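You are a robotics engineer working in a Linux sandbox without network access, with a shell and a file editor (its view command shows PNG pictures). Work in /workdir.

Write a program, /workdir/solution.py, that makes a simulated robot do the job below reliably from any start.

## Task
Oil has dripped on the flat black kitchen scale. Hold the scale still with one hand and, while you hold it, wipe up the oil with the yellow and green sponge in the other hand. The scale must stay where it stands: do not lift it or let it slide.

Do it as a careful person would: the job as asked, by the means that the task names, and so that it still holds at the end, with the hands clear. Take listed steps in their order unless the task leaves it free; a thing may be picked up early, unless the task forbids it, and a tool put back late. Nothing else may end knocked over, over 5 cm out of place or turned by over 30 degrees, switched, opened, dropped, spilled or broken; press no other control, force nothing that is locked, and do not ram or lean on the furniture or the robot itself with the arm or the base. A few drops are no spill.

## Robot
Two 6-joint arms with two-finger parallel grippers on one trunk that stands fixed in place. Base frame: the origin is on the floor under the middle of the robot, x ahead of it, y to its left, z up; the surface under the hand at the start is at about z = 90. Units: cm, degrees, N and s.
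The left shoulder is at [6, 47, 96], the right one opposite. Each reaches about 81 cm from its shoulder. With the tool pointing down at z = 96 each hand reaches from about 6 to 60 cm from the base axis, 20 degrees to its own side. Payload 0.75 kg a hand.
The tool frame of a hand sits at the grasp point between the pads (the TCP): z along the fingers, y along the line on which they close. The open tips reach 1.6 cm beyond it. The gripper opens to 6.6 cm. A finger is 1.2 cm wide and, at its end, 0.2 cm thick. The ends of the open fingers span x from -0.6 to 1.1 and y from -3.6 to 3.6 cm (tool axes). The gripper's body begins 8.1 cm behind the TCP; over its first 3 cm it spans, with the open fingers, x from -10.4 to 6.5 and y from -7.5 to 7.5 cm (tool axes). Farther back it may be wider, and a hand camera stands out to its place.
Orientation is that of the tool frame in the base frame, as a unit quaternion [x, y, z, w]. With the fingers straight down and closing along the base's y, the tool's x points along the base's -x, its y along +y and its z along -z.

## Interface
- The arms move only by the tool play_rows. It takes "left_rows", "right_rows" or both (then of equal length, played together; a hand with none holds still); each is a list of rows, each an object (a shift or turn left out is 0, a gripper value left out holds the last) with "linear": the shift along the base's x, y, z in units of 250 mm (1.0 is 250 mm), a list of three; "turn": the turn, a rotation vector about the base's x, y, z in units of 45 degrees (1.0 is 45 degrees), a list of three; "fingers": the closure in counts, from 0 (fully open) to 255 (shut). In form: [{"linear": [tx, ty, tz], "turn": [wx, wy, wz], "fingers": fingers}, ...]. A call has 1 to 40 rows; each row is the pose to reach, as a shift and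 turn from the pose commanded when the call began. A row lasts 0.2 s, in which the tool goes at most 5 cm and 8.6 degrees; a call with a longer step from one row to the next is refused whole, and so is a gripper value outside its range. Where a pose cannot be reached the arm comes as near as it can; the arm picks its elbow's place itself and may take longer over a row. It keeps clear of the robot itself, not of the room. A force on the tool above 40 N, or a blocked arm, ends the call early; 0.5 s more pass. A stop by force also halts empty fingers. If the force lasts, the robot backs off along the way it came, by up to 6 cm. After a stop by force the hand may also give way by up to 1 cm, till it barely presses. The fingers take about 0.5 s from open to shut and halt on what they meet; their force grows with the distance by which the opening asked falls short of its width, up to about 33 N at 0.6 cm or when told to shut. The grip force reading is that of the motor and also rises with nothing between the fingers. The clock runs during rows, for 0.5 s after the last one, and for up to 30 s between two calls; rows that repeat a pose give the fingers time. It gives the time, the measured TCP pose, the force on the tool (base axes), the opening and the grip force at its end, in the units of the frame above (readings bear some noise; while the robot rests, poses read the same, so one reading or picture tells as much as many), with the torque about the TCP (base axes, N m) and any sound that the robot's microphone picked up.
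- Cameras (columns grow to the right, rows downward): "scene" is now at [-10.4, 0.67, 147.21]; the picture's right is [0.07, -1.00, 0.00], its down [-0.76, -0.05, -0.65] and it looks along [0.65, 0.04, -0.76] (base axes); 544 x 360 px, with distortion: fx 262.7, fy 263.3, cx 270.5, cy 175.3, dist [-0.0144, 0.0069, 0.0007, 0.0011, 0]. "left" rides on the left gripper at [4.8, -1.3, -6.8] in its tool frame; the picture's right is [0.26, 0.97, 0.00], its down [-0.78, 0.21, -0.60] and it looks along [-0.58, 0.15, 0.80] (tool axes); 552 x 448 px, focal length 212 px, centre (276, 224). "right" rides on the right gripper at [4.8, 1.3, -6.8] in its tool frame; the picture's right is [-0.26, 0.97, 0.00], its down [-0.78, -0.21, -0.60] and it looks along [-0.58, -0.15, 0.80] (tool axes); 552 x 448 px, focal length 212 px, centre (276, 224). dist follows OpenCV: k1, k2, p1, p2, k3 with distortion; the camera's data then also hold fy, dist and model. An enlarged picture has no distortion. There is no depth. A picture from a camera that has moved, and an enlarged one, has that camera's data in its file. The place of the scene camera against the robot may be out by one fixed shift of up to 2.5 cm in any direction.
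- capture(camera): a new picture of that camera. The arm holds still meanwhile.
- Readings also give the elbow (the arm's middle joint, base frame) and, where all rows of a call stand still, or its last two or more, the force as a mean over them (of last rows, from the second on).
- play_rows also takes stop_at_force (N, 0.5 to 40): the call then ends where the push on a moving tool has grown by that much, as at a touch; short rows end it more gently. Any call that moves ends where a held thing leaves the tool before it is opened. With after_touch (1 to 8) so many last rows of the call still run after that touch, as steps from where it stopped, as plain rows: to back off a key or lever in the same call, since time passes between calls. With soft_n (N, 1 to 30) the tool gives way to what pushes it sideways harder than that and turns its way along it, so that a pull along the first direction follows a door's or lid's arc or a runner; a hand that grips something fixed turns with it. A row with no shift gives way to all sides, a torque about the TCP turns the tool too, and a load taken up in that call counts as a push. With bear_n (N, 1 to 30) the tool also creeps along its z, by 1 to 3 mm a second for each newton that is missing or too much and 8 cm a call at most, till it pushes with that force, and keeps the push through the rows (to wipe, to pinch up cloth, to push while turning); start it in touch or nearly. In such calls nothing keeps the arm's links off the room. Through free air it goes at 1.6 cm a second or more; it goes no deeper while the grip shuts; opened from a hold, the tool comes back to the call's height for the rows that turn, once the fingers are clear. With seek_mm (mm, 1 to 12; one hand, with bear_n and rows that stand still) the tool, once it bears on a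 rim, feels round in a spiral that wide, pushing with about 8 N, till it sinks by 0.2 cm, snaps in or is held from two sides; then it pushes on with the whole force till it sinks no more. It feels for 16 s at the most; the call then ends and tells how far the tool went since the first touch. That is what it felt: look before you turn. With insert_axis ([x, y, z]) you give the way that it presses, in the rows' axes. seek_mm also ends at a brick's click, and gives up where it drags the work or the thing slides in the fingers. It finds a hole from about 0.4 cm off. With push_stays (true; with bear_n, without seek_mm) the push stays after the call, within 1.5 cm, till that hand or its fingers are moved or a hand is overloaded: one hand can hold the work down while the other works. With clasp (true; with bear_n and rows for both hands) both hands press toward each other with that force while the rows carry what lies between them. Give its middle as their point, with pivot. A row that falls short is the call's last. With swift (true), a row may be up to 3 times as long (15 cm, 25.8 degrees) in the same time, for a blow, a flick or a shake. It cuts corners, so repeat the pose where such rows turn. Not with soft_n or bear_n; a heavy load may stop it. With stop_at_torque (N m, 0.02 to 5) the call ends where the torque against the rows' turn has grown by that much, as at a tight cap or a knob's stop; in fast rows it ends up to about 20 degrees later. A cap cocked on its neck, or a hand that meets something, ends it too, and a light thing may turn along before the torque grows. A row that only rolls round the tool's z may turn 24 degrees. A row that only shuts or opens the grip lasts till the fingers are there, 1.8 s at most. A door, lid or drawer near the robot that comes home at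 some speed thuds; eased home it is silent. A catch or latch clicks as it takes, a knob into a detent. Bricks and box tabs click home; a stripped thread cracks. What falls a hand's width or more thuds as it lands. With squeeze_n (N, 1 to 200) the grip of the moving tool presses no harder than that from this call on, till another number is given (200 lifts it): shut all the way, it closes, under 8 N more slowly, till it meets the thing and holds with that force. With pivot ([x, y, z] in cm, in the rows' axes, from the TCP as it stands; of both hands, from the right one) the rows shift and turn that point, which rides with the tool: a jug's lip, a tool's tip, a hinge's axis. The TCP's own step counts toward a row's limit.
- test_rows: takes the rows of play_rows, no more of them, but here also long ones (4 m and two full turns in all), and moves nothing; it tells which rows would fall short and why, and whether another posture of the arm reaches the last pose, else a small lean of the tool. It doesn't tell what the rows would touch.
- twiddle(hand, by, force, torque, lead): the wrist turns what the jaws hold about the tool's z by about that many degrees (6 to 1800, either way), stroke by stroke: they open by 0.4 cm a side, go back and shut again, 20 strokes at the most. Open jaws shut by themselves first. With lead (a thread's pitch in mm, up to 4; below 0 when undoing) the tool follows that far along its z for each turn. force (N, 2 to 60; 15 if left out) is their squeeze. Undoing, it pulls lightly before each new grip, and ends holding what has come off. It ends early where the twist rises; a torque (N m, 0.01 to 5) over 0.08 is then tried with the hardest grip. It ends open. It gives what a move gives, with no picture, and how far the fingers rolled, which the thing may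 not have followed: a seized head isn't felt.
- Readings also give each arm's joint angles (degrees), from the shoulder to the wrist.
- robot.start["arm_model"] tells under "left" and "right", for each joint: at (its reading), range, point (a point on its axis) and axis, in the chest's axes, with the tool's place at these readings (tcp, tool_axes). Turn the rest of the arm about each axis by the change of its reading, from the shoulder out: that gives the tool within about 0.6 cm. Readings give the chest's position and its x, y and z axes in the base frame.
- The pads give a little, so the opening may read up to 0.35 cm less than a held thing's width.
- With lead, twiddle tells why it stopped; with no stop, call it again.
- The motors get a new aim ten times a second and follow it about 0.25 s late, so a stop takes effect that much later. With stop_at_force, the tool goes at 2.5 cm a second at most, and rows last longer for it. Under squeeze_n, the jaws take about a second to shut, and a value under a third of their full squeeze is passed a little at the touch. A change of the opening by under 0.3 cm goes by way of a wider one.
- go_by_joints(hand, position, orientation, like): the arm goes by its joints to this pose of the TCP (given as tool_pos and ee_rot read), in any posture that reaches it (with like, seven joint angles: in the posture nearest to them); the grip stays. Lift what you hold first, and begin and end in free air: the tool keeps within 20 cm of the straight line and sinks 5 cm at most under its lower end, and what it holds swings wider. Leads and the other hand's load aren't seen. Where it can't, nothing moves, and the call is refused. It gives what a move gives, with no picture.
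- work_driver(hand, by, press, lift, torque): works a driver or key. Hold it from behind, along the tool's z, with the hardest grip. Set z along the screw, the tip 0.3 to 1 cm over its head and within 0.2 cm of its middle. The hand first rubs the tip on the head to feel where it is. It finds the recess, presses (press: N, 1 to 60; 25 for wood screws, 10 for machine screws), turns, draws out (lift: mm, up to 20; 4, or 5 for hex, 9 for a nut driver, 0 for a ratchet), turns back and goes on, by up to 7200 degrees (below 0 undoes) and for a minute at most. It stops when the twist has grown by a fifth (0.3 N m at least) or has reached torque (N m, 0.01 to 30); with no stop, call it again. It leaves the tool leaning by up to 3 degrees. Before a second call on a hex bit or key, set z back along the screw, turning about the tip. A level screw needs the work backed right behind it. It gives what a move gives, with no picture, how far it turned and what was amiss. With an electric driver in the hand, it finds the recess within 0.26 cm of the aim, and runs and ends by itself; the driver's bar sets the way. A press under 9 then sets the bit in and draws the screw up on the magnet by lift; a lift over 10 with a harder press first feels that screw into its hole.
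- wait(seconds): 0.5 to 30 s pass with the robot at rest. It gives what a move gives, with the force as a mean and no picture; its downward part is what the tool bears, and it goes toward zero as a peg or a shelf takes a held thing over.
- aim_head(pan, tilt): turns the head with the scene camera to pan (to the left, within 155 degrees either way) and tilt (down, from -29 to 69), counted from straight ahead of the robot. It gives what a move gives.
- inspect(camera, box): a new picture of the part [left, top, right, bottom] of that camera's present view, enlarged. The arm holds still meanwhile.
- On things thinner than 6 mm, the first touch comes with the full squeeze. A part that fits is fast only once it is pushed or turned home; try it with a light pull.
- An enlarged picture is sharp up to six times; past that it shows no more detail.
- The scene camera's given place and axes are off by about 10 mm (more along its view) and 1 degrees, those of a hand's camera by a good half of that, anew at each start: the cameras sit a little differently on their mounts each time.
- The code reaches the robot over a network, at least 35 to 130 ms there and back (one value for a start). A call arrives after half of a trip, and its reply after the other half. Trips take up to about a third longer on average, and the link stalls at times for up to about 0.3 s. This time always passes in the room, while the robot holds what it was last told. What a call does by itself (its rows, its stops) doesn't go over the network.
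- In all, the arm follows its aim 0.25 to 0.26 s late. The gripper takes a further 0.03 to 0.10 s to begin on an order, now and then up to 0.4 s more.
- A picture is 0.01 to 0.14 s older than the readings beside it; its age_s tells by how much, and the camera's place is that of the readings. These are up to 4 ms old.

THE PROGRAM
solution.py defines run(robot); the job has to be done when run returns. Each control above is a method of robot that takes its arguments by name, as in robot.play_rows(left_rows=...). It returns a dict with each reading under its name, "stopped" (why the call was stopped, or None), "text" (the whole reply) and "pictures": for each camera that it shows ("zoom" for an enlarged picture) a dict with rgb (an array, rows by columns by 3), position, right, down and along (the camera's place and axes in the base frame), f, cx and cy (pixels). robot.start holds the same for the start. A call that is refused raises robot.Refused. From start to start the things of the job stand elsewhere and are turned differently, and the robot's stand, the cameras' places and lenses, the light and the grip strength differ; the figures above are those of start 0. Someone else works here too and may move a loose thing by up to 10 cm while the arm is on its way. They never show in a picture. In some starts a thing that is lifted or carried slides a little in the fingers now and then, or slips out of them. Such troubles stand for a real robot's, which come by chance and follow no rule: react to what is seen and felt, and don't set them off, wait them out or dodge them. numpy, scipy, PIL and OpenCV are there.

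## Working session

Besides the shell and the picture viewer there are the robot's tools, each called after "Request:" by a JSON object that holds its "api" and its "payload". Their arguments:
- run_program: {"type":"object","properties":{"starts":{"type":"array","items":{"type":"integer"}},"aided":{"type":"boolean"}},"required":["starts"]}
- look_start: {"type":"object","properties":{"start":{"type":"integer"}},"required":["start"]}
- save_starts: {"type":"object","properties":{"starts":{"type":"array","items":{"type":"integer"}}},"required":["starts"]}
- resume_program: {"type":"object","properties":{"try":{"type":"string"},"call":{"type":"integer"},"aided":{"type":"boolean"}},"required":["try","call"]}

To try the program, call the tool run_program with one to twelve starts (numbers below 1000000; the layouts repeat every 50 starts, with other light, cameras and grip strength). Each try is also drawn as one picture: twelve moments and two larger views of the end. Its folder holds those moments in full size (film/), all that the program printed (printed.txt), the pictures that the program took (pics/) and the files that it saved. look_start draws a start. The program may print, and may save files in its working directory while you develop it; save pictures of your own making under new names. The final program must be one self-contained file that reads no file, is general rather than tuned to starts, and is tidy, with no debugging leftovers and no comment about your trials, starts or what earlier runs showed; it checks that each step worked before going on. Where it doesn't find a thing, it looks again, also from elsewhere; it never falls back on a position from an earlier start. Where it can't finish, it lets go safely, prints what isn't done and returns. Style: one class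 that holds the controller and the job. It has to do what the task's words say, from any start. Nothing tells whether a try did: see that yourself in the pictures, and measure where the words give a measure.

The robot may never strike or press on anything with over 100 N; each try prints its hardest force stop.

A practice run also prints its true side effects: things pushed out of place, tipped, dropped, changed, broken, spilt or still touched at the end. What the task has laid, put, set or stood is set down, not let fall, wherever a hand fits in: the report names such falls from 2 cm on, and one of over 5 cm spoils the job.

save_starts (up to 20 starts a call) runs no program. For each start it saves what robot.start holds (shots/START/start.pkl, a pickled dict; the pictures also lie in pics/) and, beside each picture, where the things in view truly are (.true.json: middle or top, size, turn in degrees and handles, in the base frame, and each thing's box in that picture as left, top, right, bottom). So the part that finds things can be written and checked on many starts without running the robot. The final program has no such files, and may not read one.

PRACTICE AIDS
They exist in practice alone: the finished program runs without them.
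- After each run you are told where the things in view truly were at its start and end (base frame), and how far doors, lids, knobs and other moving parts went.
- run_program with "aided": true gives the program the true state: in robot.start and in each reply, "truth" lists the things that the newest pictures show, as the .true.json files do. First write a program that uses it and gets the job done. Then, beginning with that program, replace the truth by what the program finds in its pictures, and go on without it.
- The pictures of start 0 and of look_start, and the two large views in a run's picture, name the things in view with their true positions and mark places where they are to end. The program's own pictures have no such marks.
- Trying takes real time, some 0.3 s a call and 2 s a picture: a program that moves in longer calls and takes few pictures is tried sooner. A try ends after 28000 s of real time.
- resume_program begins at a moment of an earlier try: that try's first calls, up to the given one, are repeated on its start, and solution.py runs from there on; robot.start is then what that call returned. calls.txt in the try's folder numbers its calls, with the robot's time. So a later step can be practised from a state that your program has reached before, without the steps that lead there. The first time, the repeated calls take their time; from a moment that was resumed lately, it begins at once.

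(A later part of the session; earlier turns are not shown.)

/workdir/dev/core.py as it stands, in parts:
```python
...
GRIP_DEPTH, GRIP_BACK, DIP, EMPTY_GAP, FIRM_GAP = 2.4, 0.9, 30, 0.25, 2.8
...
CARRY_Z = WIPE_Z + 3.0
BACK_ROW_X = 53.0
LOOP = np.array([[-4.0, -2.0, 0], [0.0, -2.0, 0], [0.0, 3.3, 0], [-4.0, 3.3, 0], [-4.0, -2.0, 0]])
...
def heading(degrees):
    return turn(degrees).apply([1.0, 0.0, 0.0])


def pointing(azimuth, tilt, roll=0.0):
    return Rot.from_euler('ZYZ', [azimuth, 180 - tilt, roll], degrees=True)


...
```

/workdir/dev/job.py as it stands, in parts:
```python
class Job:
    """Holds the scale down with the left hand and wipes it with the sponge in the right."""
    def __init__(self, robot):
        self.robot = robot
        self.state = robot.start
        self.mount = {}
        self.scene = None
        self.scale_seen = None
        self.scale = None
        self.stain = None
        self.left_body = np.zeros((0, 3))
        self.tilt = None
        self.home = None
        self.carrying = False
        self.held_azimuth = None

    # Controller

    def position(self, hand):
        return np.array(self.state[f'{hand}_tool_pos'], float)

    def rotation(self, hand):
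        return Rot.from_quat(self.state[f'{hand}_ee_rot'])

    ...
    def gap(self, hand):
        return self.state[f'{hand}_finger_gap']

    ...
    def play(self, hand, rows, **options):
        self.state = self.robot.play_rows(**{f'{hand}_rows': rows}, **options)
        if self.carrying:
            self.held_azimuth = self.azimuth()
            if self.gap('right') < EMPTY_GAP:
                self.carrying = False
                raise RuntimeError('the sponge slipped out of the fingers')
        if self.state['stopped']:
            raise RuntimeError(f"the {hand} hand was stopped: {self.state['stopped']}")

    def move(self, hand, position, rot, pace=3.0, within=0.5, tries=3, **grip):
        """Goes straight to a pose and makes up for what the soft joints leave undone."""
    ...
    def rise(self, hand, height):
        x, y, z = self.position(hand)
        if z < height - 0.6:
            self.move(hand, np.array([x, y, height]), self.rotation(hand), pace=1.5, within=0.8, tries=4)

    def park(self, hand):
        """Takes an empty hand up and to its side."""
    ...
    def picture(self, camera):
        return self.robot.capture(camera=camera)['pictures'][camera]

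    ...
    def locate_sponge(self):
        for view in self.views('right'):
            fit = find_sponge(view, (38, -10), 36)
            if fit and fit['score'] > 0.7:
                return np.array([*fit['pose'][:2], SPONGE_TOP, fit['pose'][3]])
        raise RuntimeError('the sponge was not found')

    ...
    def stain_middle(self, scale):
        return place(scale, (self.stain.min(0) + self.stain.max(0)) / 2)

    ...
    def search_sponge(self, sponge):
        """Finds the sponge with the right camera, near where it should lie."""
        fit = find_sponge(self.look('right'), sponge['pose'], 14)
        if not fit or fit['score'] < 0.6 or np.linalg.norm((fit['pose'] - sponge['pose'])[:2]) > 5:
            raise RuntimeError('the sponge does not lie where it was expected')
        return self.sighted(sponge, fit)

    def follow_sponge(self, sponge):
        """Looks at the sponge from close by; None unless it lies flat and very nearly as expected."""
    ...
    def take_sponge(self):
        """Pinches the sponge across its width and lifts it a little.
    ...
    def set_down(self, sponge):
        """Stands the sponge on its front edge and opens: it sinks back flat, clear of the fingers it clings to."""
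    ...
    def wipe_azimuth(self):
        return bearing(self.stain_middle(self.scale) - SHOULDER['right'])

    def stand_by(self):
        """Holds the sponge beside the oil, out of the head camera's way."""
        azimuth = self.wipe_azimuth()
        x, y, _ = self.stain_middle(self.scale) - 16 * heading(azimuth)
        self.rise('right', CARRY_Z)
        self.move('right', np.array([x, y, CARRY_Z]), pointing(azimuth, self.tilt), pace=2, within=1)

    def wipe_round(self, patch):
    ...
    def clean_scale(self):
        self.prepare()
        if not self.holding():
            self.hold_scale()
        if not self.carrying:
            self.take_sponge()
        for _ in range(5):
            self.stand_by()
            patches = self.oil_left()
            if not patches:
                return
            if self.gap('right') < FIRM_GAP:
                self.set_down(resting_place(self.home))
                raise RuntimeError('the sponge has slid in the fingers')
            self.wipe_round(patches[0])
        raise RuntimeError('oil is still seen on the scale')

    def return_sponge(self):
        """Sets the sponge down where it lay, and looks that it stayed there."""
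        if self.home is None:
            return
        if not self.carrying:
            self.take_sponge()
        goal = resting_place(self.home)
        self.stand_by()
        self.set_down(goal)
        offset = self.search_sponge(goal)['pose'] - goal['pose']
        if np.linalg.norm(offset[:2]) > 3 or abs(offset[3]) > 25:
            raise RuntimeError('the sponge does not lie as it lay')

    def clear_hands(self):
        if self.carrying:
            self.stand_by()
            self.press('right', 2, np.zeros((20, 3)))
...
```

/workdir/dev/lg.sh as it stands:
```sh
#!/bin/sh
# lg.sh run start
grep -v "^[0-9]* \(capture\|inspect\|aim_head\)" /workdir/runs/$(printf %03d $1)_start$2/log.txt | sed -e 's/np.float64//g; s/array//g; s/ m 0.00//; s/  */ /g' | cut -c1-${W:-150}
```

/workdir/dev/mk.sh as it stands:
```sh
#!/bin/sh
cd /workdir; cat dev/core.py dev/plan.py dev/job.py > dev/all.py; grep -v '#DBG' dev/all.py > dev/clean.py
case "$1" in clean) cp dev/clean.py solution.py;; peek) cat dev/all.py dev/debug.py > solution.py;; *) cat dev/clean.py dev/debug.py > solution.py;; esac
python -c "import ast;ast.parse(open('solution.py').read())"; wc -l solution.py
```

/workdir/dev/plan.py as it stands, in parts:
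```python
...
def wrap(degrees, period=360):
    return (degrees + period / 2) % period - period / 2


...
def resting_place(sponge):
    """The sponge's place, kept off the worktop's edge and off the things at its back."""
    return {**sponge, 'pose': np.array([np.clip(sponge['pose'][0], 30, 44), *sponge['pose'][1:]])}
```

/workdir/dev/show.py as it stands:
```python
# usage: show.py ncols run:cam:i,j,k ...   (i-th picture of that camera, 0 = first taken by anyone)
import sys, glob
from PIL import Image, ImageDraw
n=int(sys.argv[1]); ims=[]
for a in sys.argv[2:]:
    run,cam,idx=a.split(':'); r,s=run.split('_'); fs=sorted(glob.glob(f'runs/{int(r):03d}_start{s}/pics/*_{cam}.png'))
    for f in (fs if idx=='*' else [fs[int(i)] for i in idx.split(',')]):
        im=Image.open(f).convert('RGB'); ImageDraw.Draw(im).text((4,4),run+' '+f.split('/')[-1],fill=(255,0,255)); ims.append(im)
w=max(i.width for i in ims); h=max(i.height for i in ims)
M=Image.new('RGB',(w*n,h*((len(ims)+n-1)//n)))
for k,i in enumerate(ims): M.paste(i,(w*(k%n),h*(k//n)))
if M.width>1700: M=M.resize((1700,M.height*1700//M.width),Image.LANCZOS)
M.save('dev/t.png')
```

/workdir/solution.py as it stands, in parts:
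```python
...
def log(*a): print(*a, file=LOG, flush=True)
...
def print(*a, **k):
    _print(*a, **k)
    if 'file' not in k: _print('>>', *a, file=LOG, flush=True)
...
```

View /workdir/dev/t.png

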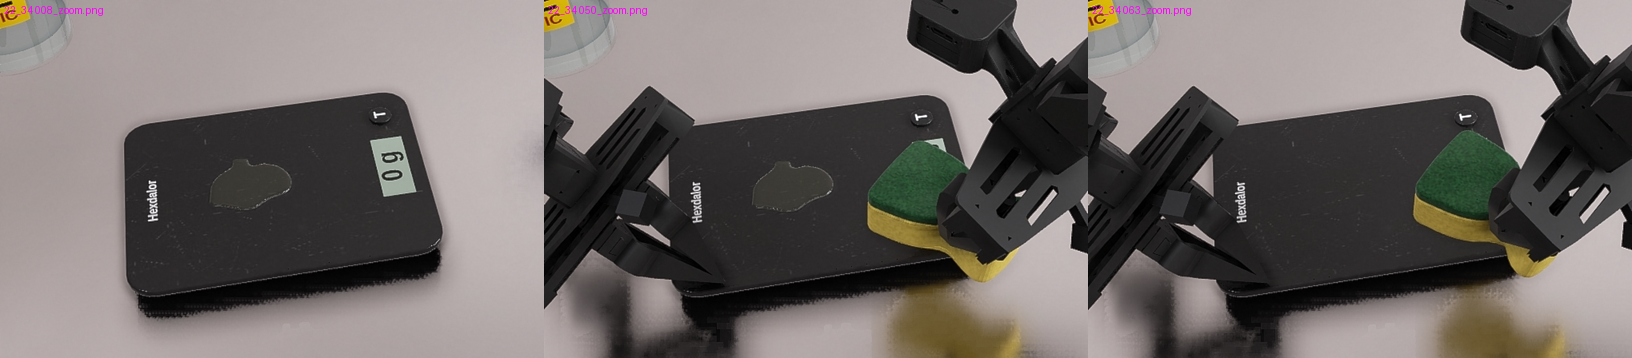

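```bash
cd /workdir && for s in 28 36; do W=150 dev/lg.sh 22 $s | sed -n '/Done: wiping/,/Setback/p'; grep -n "capture.*\(set_down\|search_sponge<return\)" runs/022_start$s/log.txt | cut -c1-60;  ls runs/022_start$s/pics | grep right.png | tr '\n' ' '; done
```

```text
>> Done: wiping up the oil.
51 69.0 move<stand_by<return_sponge r [35.83 -7.31 98.08] st 43.1 F [-0.9, -1.1, 4.8] gap 3.98 5.9 H 
52 73.0 move<set_down<return_sponge r [ 36.14 -25.75 97.65] st 42.9 F [-8.9, -12.0, -3.0] gap 3.98 5.6 H 
53 74.7 move<set_down<return_sponge r [ 37.54 -27.66 97.15] st 44.0 F [-1.3, -0.1, -9.3] gap 3.98 5.9 H 
54 75.7 move<set_down<return_sponge r [ 37.48 -27.6 98.28] st 44.0 F [1.9, 1.5, -8.2] gap 3.98 6.6 H 
55 77.0 move<set_down<return_sponge r [ 37.69 -27.48 97.36] st 43.3 F [9.8, 5.6, 4.9] gap 3.98 5.7 H 
56 78.3 sink<set_down<return_sponge r [ 37.75 -27.43 96.79] st 43.0 F [6.0, 2.9, 5.5] gap 3.98 5.1 H 
57 79.7 sink<set_down<return_sponge r [ 37.73 -27.43 96.52] st 42.7 F [2.9, 2.3, 6.4] gap 3.98 5.8 H 
58 81.2 set_down<return_sponge r [ 37.76 -27.5 96.45] st 42.7 F [0.2, -0.3, 3.7] gap 6.55 0.1 H 
 fit_sponge [ 37.75 -28.32 94.83 309.3 ] tip [-6.15 -3.64] sc 0.48 seen 0.91
60 85.5 set_down<return_sponge r [ 37.72 -27.52 96.4 ] st 42.7 F [3.1, 0.6, 1.4] gap 1.44 0.2 H stopped in row 1 (right hand): the held thing left the
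>> Setback: the right hand was stopped: stopped in row 1 (right hand): the held thing left the tool; the commanded pose is now the measured one.
83:59 capture follow_sponge<set_down<return_sponge right
129:96 capture follow_sponge<set_down<return_sponge right
132:98 capture search_sponge<return_sponge right
000_right.png 004_right.png 021_right.png 023_right.png 026_right.png 032_right.png 043_right.png 072_right.png 083_right.png 087_right.png 089_right.png 095_right.png 106_right.png 117_right.png 120_right.png >> Done: wiping up the oil.
51 71.3 move<stand_by<return_sponge r [35.92 -5.53 97.65] st 44.1 F [2.5, 5.7, 5.3] gap 4.03 6.3 H 
52 75.1 move<set_down<return_sponge r [ 37.12 -15.45 98.08] st 48.5 F [-7.4, -15.2, -3.1] gap 4.03 6.2 H 
53 76.8 move<set_down<return_sponge r [ 38.78 -16.85 97.1 ] st 49.8 F [-2.0, -1.7, -8.1] gap 4.03 6.0 H 
54 77.8 move<set_down<return_sponge r [ 38.75 -16.78 98.04] st 49.9 F [2.1, 3.0, -5.9] gap 4.03 5.7 H 
55 79.2 move<set_down<return_sponge r [ 38.79 -16.75 96.78] st 49.1 F [13.6, 14.4, 2.6] gap 4.03 5.8 H 
56 80.5 sink<set_down<return_sponge r [ 38.76 -16.74 96.37] st 48.7 F [12.4, 12.0, 3.0] gap 4.03 5.6 H 
57 82.1 set_down<return_sponge r [ 38.74 -16.75 96.28] st 48.7 F [10.3, 11.1, 1.5] gap 6.61 0.0 H 
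 fit_sponge [ 39.22 -16.38 93.63 293.96] tip [1.02 1.55] sc 1.00 seen 0.89
59 87.2 set_down<return_sponge r [ 38.74 -16.77 96.24] st 48.6 F [12.3, 12.6, 1.5] gap 0.0 25.8 H 
60 88.9 set_down<return_sponge r [ 38.77 -16.79 96.28] st 48.6 F [4.6, 2.3, -4.1] gap 6.61 0.2 H 
 fit_sponge [ 39.22 -16.37 93.64 294.03] tip [1.28 1.3 ] sc 1.00 seen 0.89
62 94.2 set_down<return_sponge r [ 38.72 -16.8 96.24] st 48.5 F [4.6, 3.6, -3.7] gap 0.0 25.6 H 
63 96.0 set_down<return_sponge r [ 38.76 -16.81 96.29] st 48.5 F [3.7, 4.4, -4.0] gap 6.58 0.1 H 
64 97.3 move<rise<set_down r [ 38.7 -16.81 99.88] st 50.3 F [-0.8, -0.1, -7.9] gap 6.58 0.1 H 
 fit_sponge [ 39.28 -16.58 93.84 113.64] tip [0.13 1.03] sc 1.00 seen 0.95
>> Setback: the sponge does not lie as it lay.
82:58 capture follow_sponge<set_down<return_sponge right
86:61 capture follow_sponge<set_down<return_sponge right
91:65 capture search_sponge<return_sponge right
134:99 capture follow_sponge<set_down<return_sponge right
137:101 capture search_sponge<return_sponge right
000_right.png 005_right.png 021_right.png 025_right.png 027_right.png 033_right.png 046_right.png 071_right.png 075_right.png 080_right.png 087_right.png 091_right.png 093_right.png 099_right.png 111_right.png 121_right.png 123_right.png 
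```

```bash
cd /workdir && W=150 dev/lg.sh 22 36 | grep "fit_sponge\|choose_grasp\|roll"; python dev/show.py 4 22_36:right:5,6,7,9 22_28:right:5,6,7,8
```

```text
 fit_sponge [ 37.28 -16.38 96.6 138.95] tip [-0. -0.] sc 1.00 seen 1.00
 choose_grasp (([ 37.28, -16.38, 93.2 , 318.95]), 33, -1, -85)
 fit_sponge [ 38.06 -16.24 94.56 141.68] tip [1.71 1.2 ] sc 1.00 seen 1.00
 fit_sponge [ 37.95 -16.34 94.36 322.05] tip [1.74 1.42] sc 0.99 seen 1.00
 fit_sponge [ 37.86 -16.36 94.16 322.33] tip [1.78 1.77] sc 1.00 seen 0.89
 fit_sponge [ 38.8 -15.59 94.05 316.06] tip [2.78 1.39] sc 0.99 seen 0.89
 sponge_roll 14.649227521748386
 fit_sponge [ 39.22 -16.38 93.63 293.96] tip [1.02 1.55] sc 1.00 seen 0.89
 fit_sponge [ 39.22 -16.37 93.64 294.03] tip [1.28 1.3 ] sc 1.00 seen 0.89
 fit_sponge [ 39.28 -16.58 93.84 113.64] tip [0.13 1.03] sc 1.00 seen 0.95
 fit_sponge [ 38.55 -16.03 96.38 109.8 ] tip [-0. 0.] sc 1.00 seen 1.00
 choose_grasp (([ 38.55, -16.03, 93.2 , 289.8 ]), 33, -1, -114)
 fit_sponge [ 39.21 -15.82 94.53 112.74] tip [1.39 1.28] sc 1.00 seen 1.00
 fit_sponge [ 39.1 -15.82 94.34 293.2 ] tip [1.58 1.67] sc 0.99 seen 1.00
 fit_sponge [ 39.07 -15.79 94.18 293.45] tip [1.8 1.9] sc 1.00 seen 0.91
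 fit_sponge [ 40.14 -15.59 93.99 286.51] tip [2.29 1.9 ] sc 0.96 seen 0.89
 sponge_roll 15.820931730604372
 fit_sponge [ 38.56 -16.86 93.62 316.36] tip [2.19 0.21] sc 1.00 seen 0.92
 fit_sponge [ 38.77 -16.95 93.84 136.06] tip [ 1.31 -0.44] sc 1.00 seen 1.00
```

View /workdir/dev/t.png

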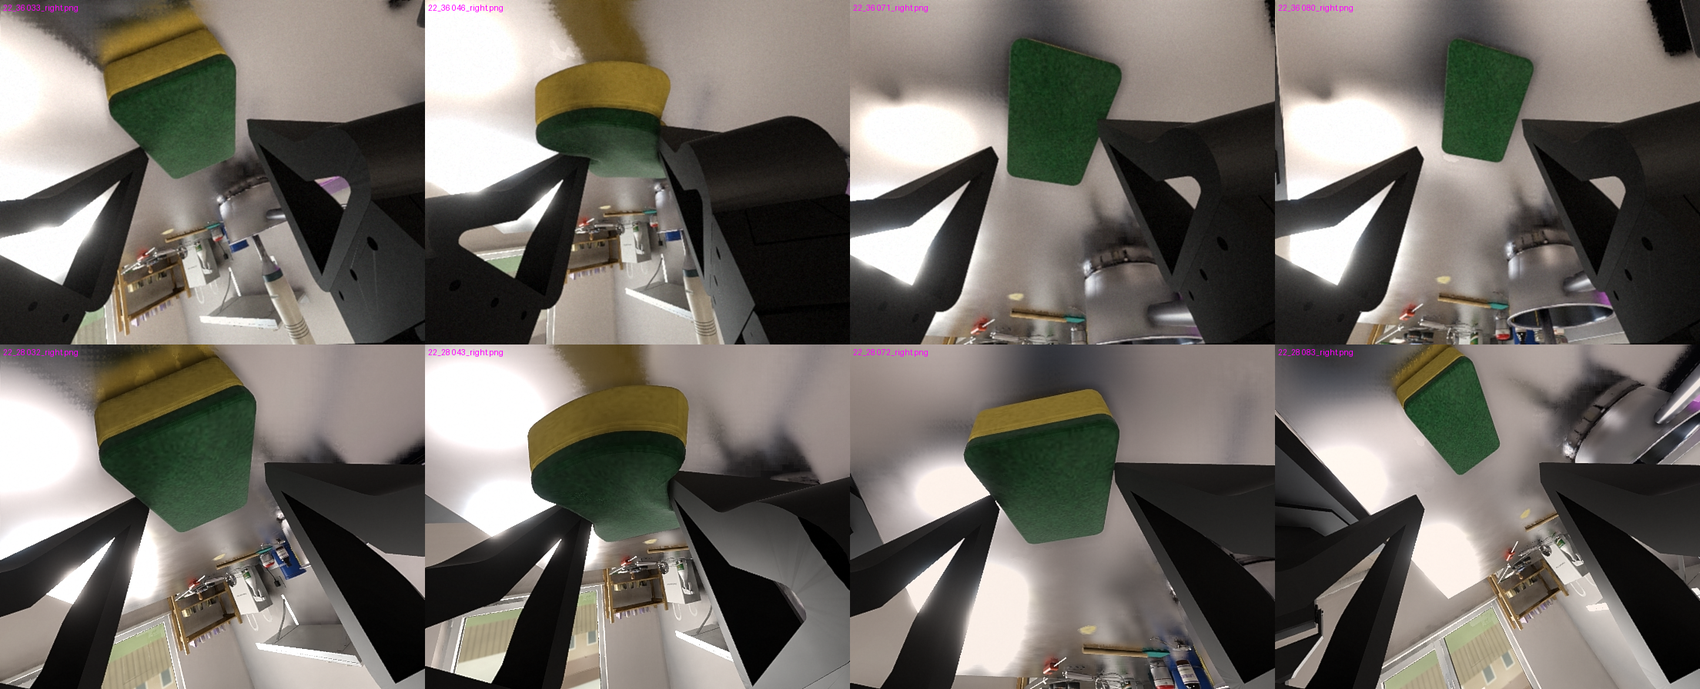

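```bash
cd /workdir && python - <<'E'
c=open('dev/core.py').read()
c=c.replace("BACK_ROW_X = 53.0","STAND_BY = np.array([-7.0, -20.0])\nBACK_ROW_X = 53.0")
open('dev/core.py','w').write(c)
p=open('dev/plan.py').read()
p+='''

def lies_at(pose, goal):
    offset = pose - goal['pose']
    return np.linalg.norm(offset[:2]) < 3 and offset[2] < 1.2 and abs(wrap(offset[3], 180)) < 22
'''
open('dev/plan.py','w').write(p)
j=open('dev/job.py').read()
j=j.replace("""        if self.state['stopped']:
            raise""","""        if self.state['stopped'] and (self.carrying or 'left the tool' not in self.state['stopped']):
            raise""")
j=j.replace("""        self.carrying = False
        self.play('right', [{'fingers': 0}] * 4)
        for _ in range(2):
            if self.follow_sponge(sponge):
                break
            self.play('right', [{'fingers': 255}] * 3)
            self.play('right', [{'fingers': 0}] * 4)
        self.rise('right', position[2] + 4)
""","""        self.let_go(sponge)
        self.rise('right', position[2] + 4)

    def let_go(self, sponge):
        \"\"\"Opens the fingers, and works them until the sponge has come free.\"\"\"
        for _ in range(3):
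            self.carrying = False
            self.play('right', [{'fingers': 0}] * 4)
            if self.follow_sponge(sponge):
                return
            self.play('right', [{'fingers': 255}] * 3)
            self.carrying = self.gap('right') > FIRM_GAP
            if not self.carrying:
                self.play('right', [{'fingers': 0}] * 4)
                return
        raise RuntimeError('the sponge clings to the fingers')
""")
j=j.replace("""        \"\"\"Holds the sponge beside the oil, out of the head camera's way.\"\"\"
        azimuth = self.wipe_azimuth()
        x, y, _ = self.stain_middle(self.scale) - 16 * heading(azimuth)
        self.rise('right', CARRY_Z)
        self.move('right', np.array([x, y, CARRY_Z]), pointing(azimuth, self.tilt), pace=2, within=1)
""","""        \"\"\"Holds the sponge over the free worktop beside the scale, out of the head camera's way.\"\"\"
        self.rise('right', CARRY_Z)
        position = np.array([*(self.scale[:2] + STAND_BY), CARRY_Z])
        self.move('right', position, pointing(self.wipe_azimuth(), self.tilt), pace=2, within=1)
""")
j=j.replace("""        if not self.carrying:
            self.take_sponge()
        goal = resting_place(self.home)
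        self.stand_by()
        self.set_down(goal)
        offset = self.search_sponge(goal)['pose'] - goal['pose']
        if np.linalg.norm(offset[:2]) > 3 or abs(offset[3]) > 25:
            raise""","""        goal = resting_place(self.home)
        if not self.carrying:
            self.park('right')
            if lies_at(self.locate_sponge(), goal):
                return
            self.take_sponge()
        self.stand_by()
        self.set_down(goal)
        if not lies_at(self.search_sponge(goal)['pose'], goal):
            raise""")
open('dev/job.py','w').write(j)
open('dev/inject_drop.py','w').write('''

_wipe = Job.wipe_round
def wipe_with_drop(j, patch):
    if not getattr(j, 'dropped', False):
        j.dropped = True
        f = (0.3, 0.42, 0.55, 0.68)[int(abs(j.robot.start['right_tool_pos'][1]) * 100) % 4]
        goal = j.stain_middle(j.scale) - 4 * heading(j.wipe_azimuth()); goal[2] = CARRY_Z
        log('>> INJECT drop', f)
        j.move('right', j.position('right') + f * (goal - j.position('right')), j.rotation('right'), pace=2, within=1)
        j.carrying = False
        for k in range(4):
            j.play('right', [{'fingers': 0}] * 4)
            j.play('right', [{'linear': [0, 0, z / 25]} for z in (6, 6, 1, 6, 6)], swift=True)
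            j.play('right', [{'fingers': 255}] * 3)
            if j.gap('right') < 1: break
            j.play('right', [{'linear': [0, 0, -z / 25]} for z in (3, 6)])
        j.picture('scene')
        j.carrying = True
    _wipe(j, patch)
Job.wipe_round = wipe_with_drop
''')
E
dev/mk.sh; cat dev/inject_drop.py >> solution.py
```

```text
877 solution.py
```

Request:
{"api": "run_program", "payload": {"starts": [84,78,86,77,70,63], "aided": true}}

```text
start 84: the program ran to its end; ended at 205 s after 136 calls; force stops 0; side effects: none; picture: runs/023_start84/film.png
truly, at the start (base frame, cm): sponge middle [40.2, -19.7, 91.6]; kitchen scale middle [43.6, 5.6, 90.9], turned 7.0 degrees; kitchen scale tare button middle [50.1, -2.3, 91.9], slid to -0.0 (shut 0.0, open 0.2); jug of lye solution middle [64.0, 30.0, 97.2], turned 110.0 degrees; cordless stick blender middle [67.5, -38.5, 108.5], turned -90.0 degrees
truly, at the end (base frame, cm): sponge middle [39.8, -19.1, 91.6]; kitchen scale middle [43.7, 5.5, 90.9], turned 7.0 degrees; splash goggles middle [56.6, 49.1, 91.9], turned -87.0 degrees; jug of lye solution middle [64.0, 30.0, 97.2], turned 110.0 degrees; cordless stick blender middle [67.5, -38.5, 108.5], turned -90.0 degrees; lid middle [68.0, 54.0, 113.3], turned -70.0 degrees; saucepan of soap batter middle [68.5, -31.4, 96.3], turned -90.0 degrees
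truly, parts that move: kitchen scale tare button slides from 0 (shut) to 2 (open) mm: -0 at the start, -0 to -0 on the way, -0 at the end
Setback: the sponge slipped out of the fingers.
Done: wiping up the oil.
Setback: the sponge does not lie as it lay.
Done: putting the sponge back.
Done: taking the hands away.

start 78: the program ran to its end; ended at 209 s after 145 calls; force stops 0; side effects: none; picture: runs/023_start78/film.png
truly, at the start (base frame, cm): sponge middle [36.9, -26.7, 91.6]; kitchen scale middle [43.0, 5.0, 90.9], turned -90.0 degrees; kitchen scale tare button middle [34.4, -0.5, 91.9], slid to -0.0 (shut 0.0, open 0.2); cordless stick blender middle [67.5, -38.5, 108.5], turned -90.0 degrees; jug of lye solution middle [64.0, 30.0, 97.2], turned 110.0 degrees
truly, at the end (base frame, cm): sponge middle [37.1, -26.9, 91.6]; kitchen scale middle [43.2, 4.9, 90.9], turned -90.0 degrees; splash goggles middle [56.6, 49.1, 91.9], turned -87.0 degrees; jug of lye solution middle [64.0, 30.0, 97.2], turned 110.0 degrees; kitchen scale tare button middle [34.6, -0.7, 91.9], slid to -0.0 (shut 0.0, open 0.2); cordless stick blender middle [67.5, -38.5, 108.5], turned -90.0 degrees; saucepan of soap batter middle [68.5, -31.5, 96.3], turned -90.0 degrees; lid middle [68.0, 54.0, 113.3], turned -70.0 degrees
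truly, parts that move: kitchen scale tare button slides from 0 (shut) to 2 (open) mm: -0 at the start, -0 to -0 on the way, -0 at the end
Setback: the sponge slipped out of the fingers.
Done: wiping up the oil.
Setback: the sponge does not lie as it lay.
Done: putting the sponge back.
Done: taking the hands away.

start 86: the program ran to its end; ended at 140 s after 96 calls; force stops 0; side effects: none; picture: runs/023_start86/film.png
truly, at the start (base frame, cm): sponge middle [37.8, -16.7, 91.6]; kitchen scale middle [42.9, 6.9, 90.9], turned -97.0 degrees; kitchen scale tare button middle [33.7, 2.5, 91.9], slid to -0.0 (shut 0.0, open 0.2); jug of lye solution middle [64.0, 30.0, 97.2], turned 110.0 degrees
truly, at the end (base frame, cm): sponge middle [37.7, -17.4, 91.6]; kitchen scale middle [43.0, 6.8, 90.9], turned -97.0 degrees; splash goggles middle [56.6, 49.1, 91.9], turned -87.0 degrees; kitchen scale tare button middle [33.8, 2.4, 91.9], slid to -0.0 (shut 0.0, open 0.2); jug of lye solution middle [64.0, 30.0, 97.2], turned 110.0 degrees; cordless stick blender middle [67.5, -38.5, 108.5], turned -90.0 degrees; lid middle [68.0, 54.0, 113.3], turned -70.0 degrees; saucepan of soap batter middle [68.5, -31.4, 96.3], turned -90.0 degrees
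truly, parts that move: kitchen scale tare button slides from 0 (shut) to 2 (open) mm: -0 at the start, -0 to -0 on the way, -0 at the end
Setback: the sponge slipped out of the fingers.
Done: wiping up the oil.
Done: putting the sponge back.
Done: taking the hands away.

start 77: the program ran to its end; ended at 136 s after 98 calls; force stops 0; side effects: none; picture: runs/023_start77/film.png
truly, at the start (base frame, cm): sponge middle [40.7, -20.5, 91.6]; kitchen scale middle [43.0, 5.0, 90.9], turned -90.0 degrees; kitchen scale tare button middle [34.4, -0.5, 91.9], slid to -0.0 (shut 0.0, open 0.2); cordless stick blender middle [67.5, -38.5, 108.5], turned -90.0 degrees; jug of lye solution middle [64.0, 30.0, 97.2], turned 110.0 degrees; saucepan of soap batter middle [68.5, -31.5, 96.3], turned -90.0 degrees
truly, at the end (base frame, cm): sponge middle [40.5, -20.0, 91.6]; kitchen scale middle [43.1, 4.9, 90.9], turned -90.0 degrees; splash goggles middle [56.6, 49.1, 91.9], turned -87.0 degrees; jug of lye solution middle [64.0, 30.0, 97.2], turned 110.0 degrees; kitchen scale tare button middle [34.5, -0.6, 91.9], slid to -0.0 (shut 0.0, open 0.2); cordless stick blender middle [67.5, -38.5, 108.5], turned -90.0 degrees; saucepan of soap batter middle [68.5, -31.5, 96.3], turned -90.0 degrees
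truly, parts that move: kitchen scale tare button slides from 0 (shut) to 2 (open) mm: -0 at the start, -0 to -0 on the way, -0 at the end
Setback: the sponge slipped out of the fingers.
Done: wiping up the oil.
Done: putting the sponge back.
Done: taking the hands away.

start 70: the program ran to its end; ended at 147 s after 98 calls; force stops 0; side effects: none; picture: runs/023_start70/film.png
truly, at the start (base frame, cm): sponge middle [34.0, -26.9, 91.6]; kitchen scale middle [43.9, 5.6, 90.9], turned 71.0 degrees; kitchen scale tare button middle [53.8, 8.0, 91.9], slid to -0.0 (shut 0.0, open 0.2); cordless stick blender middle [67.5, -38.5, 108.5], turned -90.0 degrees; jug of lye solution middle [64.0, 30.0, 97.2], turned 110.0 degrees; saucepan of soap batter middle [68.5, -31.4, 96.3], turned -90.0 degrees
truly, at the end (base frame, cm): sponge middle [34.0, -26.1, 91.6]; kitchen scale middle [44.0, 5.5, 90.9], turned 71.0 degrees; splash goggles middle [56.6, 49.1, 91.9], turned -87.0 degrees; jug of lye solution middle [64.0, 30.0, 97.2], turned 110.0 degrees; cordless stick blender middle [67.5, -38.5, 108.5], turned -90.0 degrees; kitchen scale tare button middle [53.9, 7.9, 91.9], slid to -0.0 (shut 0.0, open 0.2); saucepan of soap batter middle [68.5, -31.4, 96.3], turned -90.0 degrees; lid middle [68.0, 54.0, 113.3], turned -70.0 degrees
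truly, parts that move: kitchen scale tare button slides from 0 (shut) to 2 (open) mm: -0 at the start, -0 to -0 on the way, -0 at the end
Setback: the sponge slipped out of the fingers.
Done: wiping up the oil.
Done: putting the sponge back.
Done: taking the hands away.

start 63: the program ran to its end; ended at 144 s after 101 calls; force stops 0; side effects: none; picture: runs/023_start63/film.png
truly, at the start (base frame, cm): sponge middle [46.7, -8.6, 91.6]; kitchen scale middle [43.9, 10.1, 90.9], turned 2.0 degrees; kitchen scale tare button middle [49.7, 1.7, 91.9], slid to -0.0 (shut 0.0, open 0.2); probe thermometer middle [58.0, -87.1, 90.9], turned -90.0 degrees; jug of lye solution middle [64.0, 35.0, 97.2], turned 110.0 degrees; spatula with a wooden handle middle [73.5, -68.5, 90.6], turned -178.0 degrees
truly, at the end (base frame, cm): sponge middle [47.2, -8.5, 91.6]; kitchen scale middle [44.0, 10.0, 90.9], turned 2.0 degrees; jug of lye solution middle [64.0, 35.0, 97.2], turned 110.0 degrees; splash goggles middle [56.6, 54.1, 91.9], turned -87.0 degrees; cordless stick blender middle [67.5, -33.5, 108.5], turned -90.0 degrees; kitchen scale tare button middle [49.8, 1.6, 91.9], slid to -0.0 (shut 0.0, open 0.2)
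truly, parts that move: kitchen scale tare button slides from 0 (shut) to 2 (open) mm: -0 at the start, -0 to -0 on the way, -0 at the end
Setback: the sponge slipped out of the fingers.
Done: wiping up the oil.
Done: putting the sponge back.
Done: taking the hands away.
```

```bash
cd /workdir && python dev/sm.py 23; for s in 63 70 77 78 84 86; do echo -n "$s "; grep -h INJECT runs/023_start$s/log.txt | tr '\n' ' '; sed -n '/Setback: the sponge slipped/,$p' runs/023_start$s/log.txt | grep -m3 "fit_sponge\|T sponge" | tr -s ' ' | tr '\n' ' '| cut -c1-230; echo; done;  python dev/show.py 3 $(for s in 63 70 77 78 84 86; do echo 23_$s:zoom:-1; done)
```

```text
63: oil[21.12]
   G t40 tw9 y52 nudged sc0.99 dz0.2 dyaw2 roll 0.84 gap 4.66 c95.3 y54 oil[21.29] !!the sponge slipped out of the fingers.
   G t40 tw11 y65 nudged sc0.99 dz0.2 dyaw1 roll 2.41 gap 4.62 c97.0 y64 oil[21.32] g0.0 oil[] g4.18 | rel c94.5 t98.1 ->92.5,95.1 y52 sc0.96 dz-0.9 | rel c91.6 t93.2
70: oil[20.04]
   G t32 tw52 y88 nudged sc0.96 dz0.1 dyaw1 roll 2.98 gap 3.53 c95.2 y-90 oil[20.32] !!the sponge slipped out of the fingers.
   G t32 tw6 y59 nudged sc0.99 dz0.0 dyaw6 roll 3.56 gap 3.53 c96.4 y65 oil[19.76] g0.0 oil[] g3.53 | rel c94.2 t97.6 ->91.6,93.2 y89 sc0.98 dz-1.6
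77: oil[19.11]
   G t32 tw38 y76 nudged sc0.97 dz0.1 dyaw1 roll 4.40 gap 3.47 c95.4 y77 oil[19.01] !!the sponge slipped out of the fingers.
   G t32 tw5 y54 nudged sc0.96 dz0.1 dyaw3 roll 7.99 gap 3.62 c95.6 y56 oil[19.06] g0.0 oil[] g3.62 | rel c94.5 t98.0 ->91.6,93.2 y65 sc1.00 dz0.2
78: oil[19.48]
   G t32 tw-86 y-55 nudged sc0.99 dz-0.1 dyaw-4 roll 3.81 gap 3.92 c95.3 y-62 oil[18.96] !!the sponge slipped out of the fingers.
   G t32 tw-6 y45 nudged sc0.97 dz-0.2 dyaw-7 roll 0.20 gap 3.84 c96.6 y37 oil[15.68] g0.11 oil[0.15] g3.84 | rel c94.5 t98.0 ->92.9,95.7 y-53 sc0.51 dz0.4 | rel c93.5 t95.6 ->92.4,95.0 y-74 !!the sponge does not lie as it lay.
   G t32 tw-114 y-84 nudged sc0.99 dz-0.1 dyaw-4 roll 7.25 gap 3.84 c94.9 y87 | rel c93.8 t97.6 ->91.6,93.2 y-65 sc0.99 dz-0.1
84: oil[21.07]
   G t32 tw57 y-82 nudged sc0.99 dz0.1 dyaw1 roll 0.30 gap 4.28 c95.6 y-79 oil[21.12] !!the sponge slipped out of the fingers.
   G t32 tw0 y55 nudged sc0.97 dz-0.4 dyaw-6 roll 8.46 gap 3.91 c96.9 y45 oil[18.77] g0.0 oil[] g3.91 | rel c93.7 t97.2 ->92.8,95.5 y-82 | rel c91.6 t93.2 !!the sponge does not lie as it lay.
   G t32 tw78 y-58 ->91.6,93.2 y-57 nudged sc0.97 dz0.1 dyaw1 roll 0.00 gap 4.28 c95.9 y-54 | rel c93.9 t97.4 ->91.6,93.2 y-80 sc0.99 dz-0.1
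86: oil[19.66]
   G t34 tw-81 y-40 nudged sc0.99 dz-0.1 dyaw-4 roll 4.58 gap 4.13 c95.4 y-48 oil[19.79] !!the sponge slipped out of the fingers.
   G t34 tw-1 y50 nudged sc0.97 dz-0.1 dyaw-2 roll -6.3 gap 4.21 c97.4 y51 oil[19.01] g0.0 oil[] g4.0 | rel c94.4 t98.1 ->91.6,93.2 y-31 sc0.99 dz-1.3
63 >> INJECT drop 0.55  fit_sponge [40.71 0.76 95.56 64.82] tip [-0. 0.] sc 1.00 seen 1.00 m 0.00  fit_sponge [38.72 0.12 96.43 64.71] tip [-1.06 -0.16] sc 0.98 seen 0.99 m 0.00  T sponge [39.5, 0.3, 93.4] top 95.0 yaw 64 

70 >> INJECT drop 0.68  fit_sponge [39.39 -1. 96.56 60.2 ] tip [-0. 0.] sc 1.00 seen 1.00 m 0.00  fit_sponge [40.2 -1.94 95.6 58.72] tip [-0.07 -1.58] sc 1.00 seen 1.00 m 0.00  fit_sponge [40.31 -1.87 95.52 58.75] tip [-0.29 -1.73] sc 1.00 seen 1.00 m 0

77 >> INJECT drop 0.3  fit_sponge [40.01 -8.32 95.13 53.78] tip [-0. 0.] sc 1.00 seen 1.00 m 0.00  fit_sponge [38.61 -9.21 94.02 52.67] tip [-0.23 -1.48] sc 1.00 seen 0.98 m 0.00  fit_sponge [38.72 -9.31 93.64 52.67] tip [-1.21 -1.64] sc 0.99 seen 1.00

78 >> INJECT drop 0.68  fit_sponge [42.38 -1.46 98.8 45.49] tip [-0. 0.] sc 1.00 seen 1.00 m 0.00  fit_sponge [41.44 -1.89 95.7 50.62] tip [3.43 1.7 ] sc 1.00 seen 1.00 m 0.00  fit_sponge [41.69 -2.03 95.54 50.85] tip [3.18 1.47] sc 0.99 seen 1.00 m 0.0

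84 >> INJECT drop 0.68  fit_sponge [40.68 0.75 99.02 53.85] tip [-0. 0.] sc 1.00 seen 1.00 m 0.00  fit_sponge [41.35 -0.25 95.87 57.25] tip [ 1.79 -0.96] sc 1.00 seen 1.00 m 0.00  fit_sponge [41.61 -0.44 95.81 57.73] tip [ 1.24 -1.47] sc 0.99 seen 1.00 

86 >> INJECT drop 0.68  fit_sponge [42.97 -1.19 96.77 49.7 ] tip [-0. 0.] sc 1.00 seen 1.00 m 0.00  fit_sponge [41.77 -0.35 95.36 53.19] tip [3.73 1.17] sc 1.00 seen 1.00 m 0.00  fit_sponge [41.99 -0.3 95.21 53.26] tip [3.65 1.11] sc 0.99 seen 1.00 m 0.
```

View /workdir/dev/t.png

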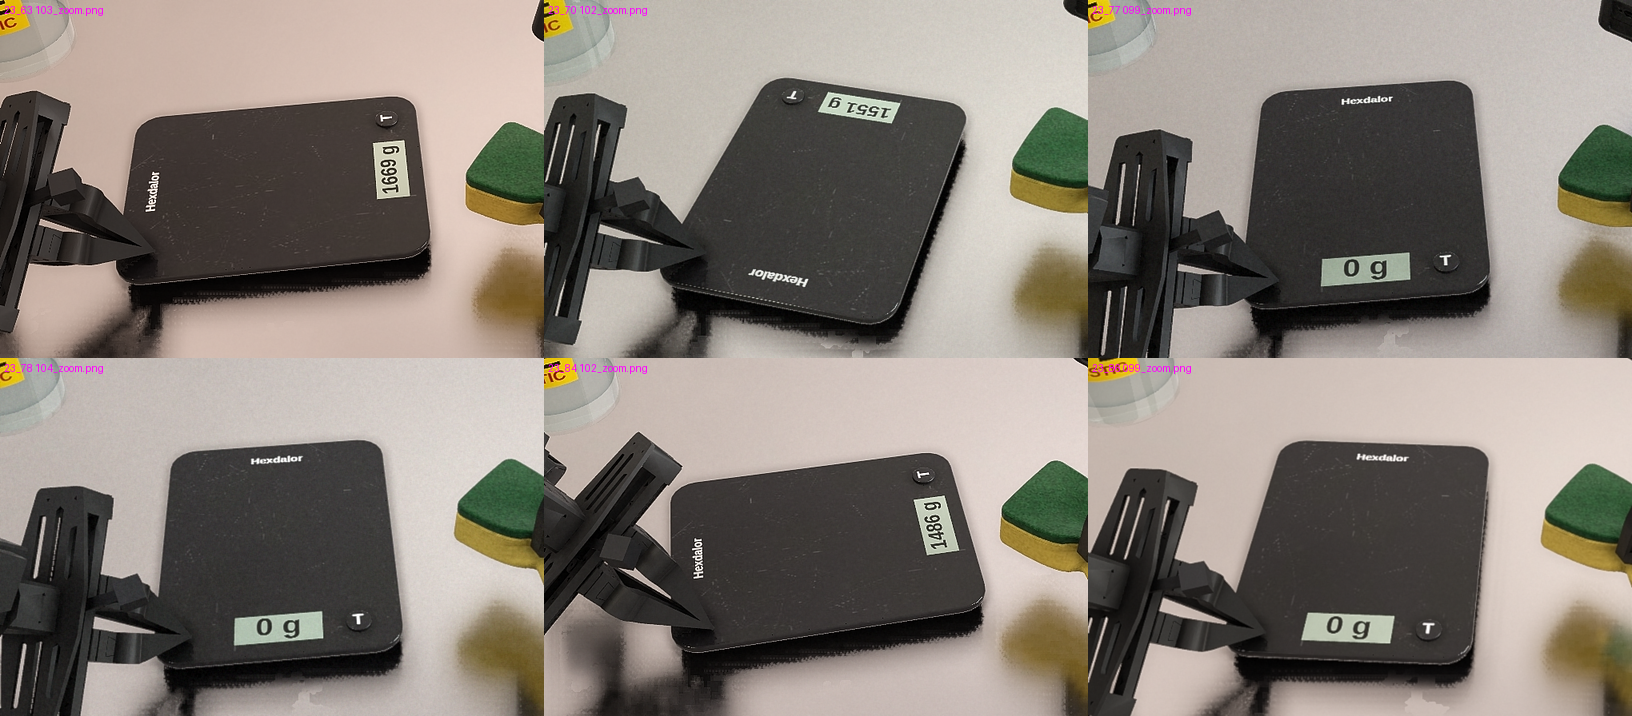

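```bash
cd /workdir && for s in 84 63 78; do echo "== $s"; W=125 dev/lg.sh 23 $s | sed -n '/Done: wiping/,/>> [SD].*\(lay\|back\)/p' | tail -n +6 | head -20; done
```

```text
== 84
85 129.2 move<set_down<return_sponge r [ 39.73 -19.35 97.93] st 48.6 F [-12.6, -10.4, -5.0] gap 3.91 5.8 H 
 T sponge [39.8, -18.2, 95.6] top 99.1 yaw -85
86 130.7 move<set_down<return_sponge r [ 39.5 -18.99 96.44] st 47.9 F [3.0, 0.7, 7.0] gap 3.91 6.2 H 
 T sponge [39.6, -17.8, 94.1] top 97.6 yaw -85
87 132.1 sink<set_down<return_sponge r [ 39.53 -18.94 95.97] st 47.7 F [1.9, 1.5, 6.0] gap 3.93 6.0 H 
 T sponge [39.6, -17.7, 93.7] top 97.2 yaw -85
88 133.7 let_go<set_down<return_sponge r [ 39.53 -18.93 95.88] st 47.7 F [0.4, -1.3, 3.4] gap 6.6 0.1 H 
 T sponge [39.6, -17.8, 92.8] top 95.5 yaw -82
 T sponge [39.6, -17.8, 92.8] top 95.5 yaw -83
 fit_sponge [ 39.44 -19.99 95.47 104.87] tip [2.87 0.92] sc 0.51 seen 0.77
90 137.9 let_go<set_down<return_sponge r [ 39.41 -18.96 95.65] st 47.6 F [4.2, 4.2, 2.4] gap 1.77 0.0 H stopped in row 1 (rig
 T sponge [37.2, -17.4, 91.6] top 93.2 yaw -58
91 139.8 let_go<set_down<return_sponge r [ 39.4 -18.97 95.63] st 47.6 F [5.0, 3.7, 3.6] gap 6.6 0.0 H 
92 141.2 move<rise<set_down r [ 39.48 -18.88 98.58] st 49.4 F [-0.8, -0.3, -8.1] gap 6.6 0.1 H 
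93 142.2 move<rise<set_down r [ 39.45 -18.92 99.49] st 49.6 F [0.8, 0.7, -8.6] gap 6.6 0.1 H 
 fit_sponge [ 36.66 -17.94 93.95 124.39] tip [0.91 1.76] sc 1.00 seen 0.78
>> Setback: the sponge does not lie as it lay.
== 63
88 120.3 move<set_down<return_sponge r [44.33 -8.1 98.77] st 55.8 F [-17.7, -17.4, -7.5] gap 4.11 6.5 H 
 T sponge [45.4, -7.7, 96.6] top 100.2 yaw 49
89 121.6 move<set_down<return_sponge r [44.28 -8. 97.37] st 55.4 F [2.9, 3.9, 6.4] gap 4.11 6.7 H 
 T sponge [45.3, -7.6, 95.2] top 98.8 yaw 49
90 123.0 sink<set_down<return_sponge r [44.22 -8.02 96.66] st 55.1 F [4.4, 2.7, 5.8] gap 4.11 6.9 H 
 T sponge [45.3, -7.6, 94.5] top 98.1 yaw 48
91 124.5 let_go<set_down<return_sponge r [44.22 -8.02 96.61] st 55.1 F [-3.2, -2.4, 1.9] gap 6.6 0.1 H 
 T sponge [45.2, -7.5, 92.5] top 95.1 yaw 52
 fit_sponge [44.95 -6.92 95.3 55.32] tip [ 3.85 -9.71] sc 0.96 seen 0.83
93 129.8 let_go<set_down<return_sponge r [44.23 -8.03 96.52] st 55.1 F [-8.5, -8.5, -1.3] gap 0.0 25.2 H 
 T sponge [47.2, -8.5, 91.6] top 93.2 yaw 52
94 131.5 let_go<set_down<return_sponge r [44.23 -8.03 96.51] st 55.1 F [-7.6, -8.7, -1.0] gap 6.6 0.1 H 
95 132.9 move<rise<set_down r [ 44.19 -8.08 100.2 ] st 56.6 F [-18.2, -19.5, -8.7] gap 6.6 0.1 H 
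 fit_sponge [46.73 -7.79 94.28 54.52] tip [-1.51 -0.88] sc 0.97 seen 1.00
>> Done: putting the sponge back.
== 78
89 127.8 move<set_down<return_sponge r [ 37.56 -27.34 97.47] st 44.5 F [-2.2, 0.1, -9.5] gap 3.84 6.0 H 
 T sponge [37.7, -27.8, 95.2] top 98.8 yaw -60
90 128.8 move<set_down<return_sponge r [ 37.56 -27.35 98.84] st 44.5 F [13.7, 8.8, 2.1] gap 3.84 5.9 H 
 T sponge [37.7, -27.8, 96.6] top 100.2 yaw -59
91 130.1 move<set_down<return_sponge r [ 37.45 -27.46 97.34] st 43.4 F [8.3, 5.7, 3.7] gap 3.84 6.4 H 
 T sponge [37.6, -27.9, 95.1] top 98.6 yaw -58
92 131.5 sink<set_down<return_sponge r [ 37.41 -27.49 96.81] st 43.0 F [5.2, 4.9, 6.2] gap 3.84 6.4 H 
 T sponge [37.6, -27.9, 94.6] top 98.1 yaw -59
93 132.8 sink<set_down<return_sponge r [ 37.49 -27.45 96.68] st 42.9 F [4.8, 2.0, 6.3] gap 3.84 5.6 H 
 T sponge [37.7, -27.8, 94.5] top 98.0 yaw -59
94 134.6 let_go<set_down<return_sponge r [ 37.44 -27.44 96.6 ] st 42.9 F [3.5, 2.2, 4.8] gap 6.61 0.0 H 
 T sponge [37.5, -27.9, 92.9] top 95.7 yaw -53
 fit_sponge [ 37.22 -26.9 95.45 315.81] tip [-0.28 -7.99] sc 0.51 seen 0.76
96 139.9 let_go<set_down<return_sponge r [ 37.41 -27.42 96.53] st 42.8 F [-1.2, -0.5, 2.6] gap 0.0 29.1 H 
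 T sponge [40.8, -26.5, 93.5] top 95.6 yaw -58
97 141.7 let_go<set_down<return_sponge r [ 37.41 -27.43 96.52] st 42.8 F [-0.2, -0.3, 2.4] gap 6.58 0.1 H 
 T sponge [42.7, -26.0, 92.4] top 95.0 yaw -74
98 143.0 move<rise<set_down r [ 37.34 -27.5 98.79] st 44.3 F [1.3, -0.9, -8.9] gap 6.58 0.0 H 
 T sponge [39.1, -26.9, 91.6] top 93.2 yaw -84
99 144.0 move<rise<set_down r [ 37.47 -27.37 100.26] st 44.8 F [-0.5, 0.7, -8.9] gap 6.58 0.1 H 
```

```bash
cd /workdir && grep -n "fingers\|^ *8[6-9]\|^ *9[0-1]" runs/023_start84/calls.txt | sed -n 1,3p | cut -c1-200; sed -n 86,92p runs/023_start84/calls.txt | cut -c1-140; cat > dev/exp_free.py <<'E'
import numpy as np
from scipy.spatial.transform import Rotation as Rot
def run(robot):
    s = robot.start
    R = Rot.from_quat(s['right_ee_rot']); left = R.apply([0, 1, 0]); ahead = np.cross(left, [0, 0, 1.]); up = np.array([0, 0, 1.])
    def go(name, way, **k):
        r = robot.play_rows(right_rows=[{'linear': (np.array(a) / 25.).tolist(), 'turn': (np.array(b) / 45.).tolist()} for a, b in way], **k)
        t = r['truth']; t = {x['name']: x for x in (t['things'] if isinstance(t, dict) else t)}.get('sponge')
        print(name, np.round(r['right_tool_pos'], 1), t and (t['centre'], t['top_z']), r['stopped'] or '')
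    O = np.zeros(3)
    robot.capture(camera='right')
    go('still', [(O, O)] * 2)
    MOVES
E
sed 's|    MOVES|    go("yaw", [(O, a * up) for a in (5, 10, 10, 5, 0, -5, -10, -10, -5, 0, 0)])\n    go("roll", [(O, a * ahead) for a in (5, 10, 10, 5, 0, -5, -10, -10, -5, 0, 0)])\n    for k in range(4): go("rise", [(up * a, O) for a in (0.5, 1, 1.5, 1.5)])|' dev/exp_free.py > solution.py
```

```text
86:86 130.7 s play_rows
87:87 132.1 s play_rows
88:88 133.7 s play_rows
86 130.7 s play_rows
87 132.1 s play_rows
88 133.7 s play_rows
89 133.8 s capture
90 137.9 s play_rows
91 139.8 s play_rows
92 141.2 s play_rows
```

Request:
{"api": "resume_program", "payload": {"try": "023_start84", "call": 88, "aided": true}}

```text
start 84: the program ran to its end; ended at 146 s after 8 calls; force stops 0; side effects: kitchen scale is still touched; picture: runs/024_start84/film.png
truly, at the start (base frame, cm): sponge middle [40.2, -19.7, 91.6]; kitchen scale middle [43.6, 5.6, 90.9], turned 7.0 degrees; kitchen scale tare button middle [50.1, -2.3, 91.9], slid to -0.0 (shut 0.0, open 0.2); jug of lye solution middle [64.0, 30.0, 97.2], turned 110.0 degrees; cordless stick blender middle [67.5, -38.5, 108.5], turned -90.0 degrees
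truly, at the end (base frame, cm): sponge middle [41.3, -18.0, 91.6]; kitchen scale middle [43.7, 5.5, 90.9], turned 7.0 degrees; kitchen scale tare button middle [50.2, -2.4, 91.9], slid to -0.0 (shut 0.0, open 0.2); jug of lye solution middle [64.0, 30.0, 97.2], turned 110.0 degrees; saucepan of soap batter middle [68.5, -31.4, 96.3], turned -90.0 degrees; cordless stick blender middle [67.5, -38.5, 108.5], turned -90.0 degrees; splash goggles middle [56.6, 49.1, 91.9], turned -87.0 degrees; lab beaker middle [80.0, 10.2, 94.7], turned -90.0 degrees
truly, parts that move: kitchen scale tare button slides from 0 (shut) to 2 (open) mm: -0 at the start, -0 to -0 on the way, -0 at the end
still [ 39.5 -19.   95.9] ([39.5, -17.9, 92.8], 95.6) 
yaw [ 39.6 -18.9  95.7] ([39.6, -18.0, 92.8], 95.5) 
roll [ 39.5 -19.   95.6] ([39.6, -18.0, 92.1], 94.3) 
rise [ 39.5 -19.   96.6] ([40.0, -18.0, 92.7], 95.4) 
rise [ 39.5 -18.9  97.7] ([41.3, -18.0, 91.6], 93.2) 
rise [ 39.5 -18.9  98.8] ([41.3, -18.0, 91.6], 93.2) 
rise [ 39.5 -18.8 100.2] ([41.3, -18.0, 91.6], 93.2)
```

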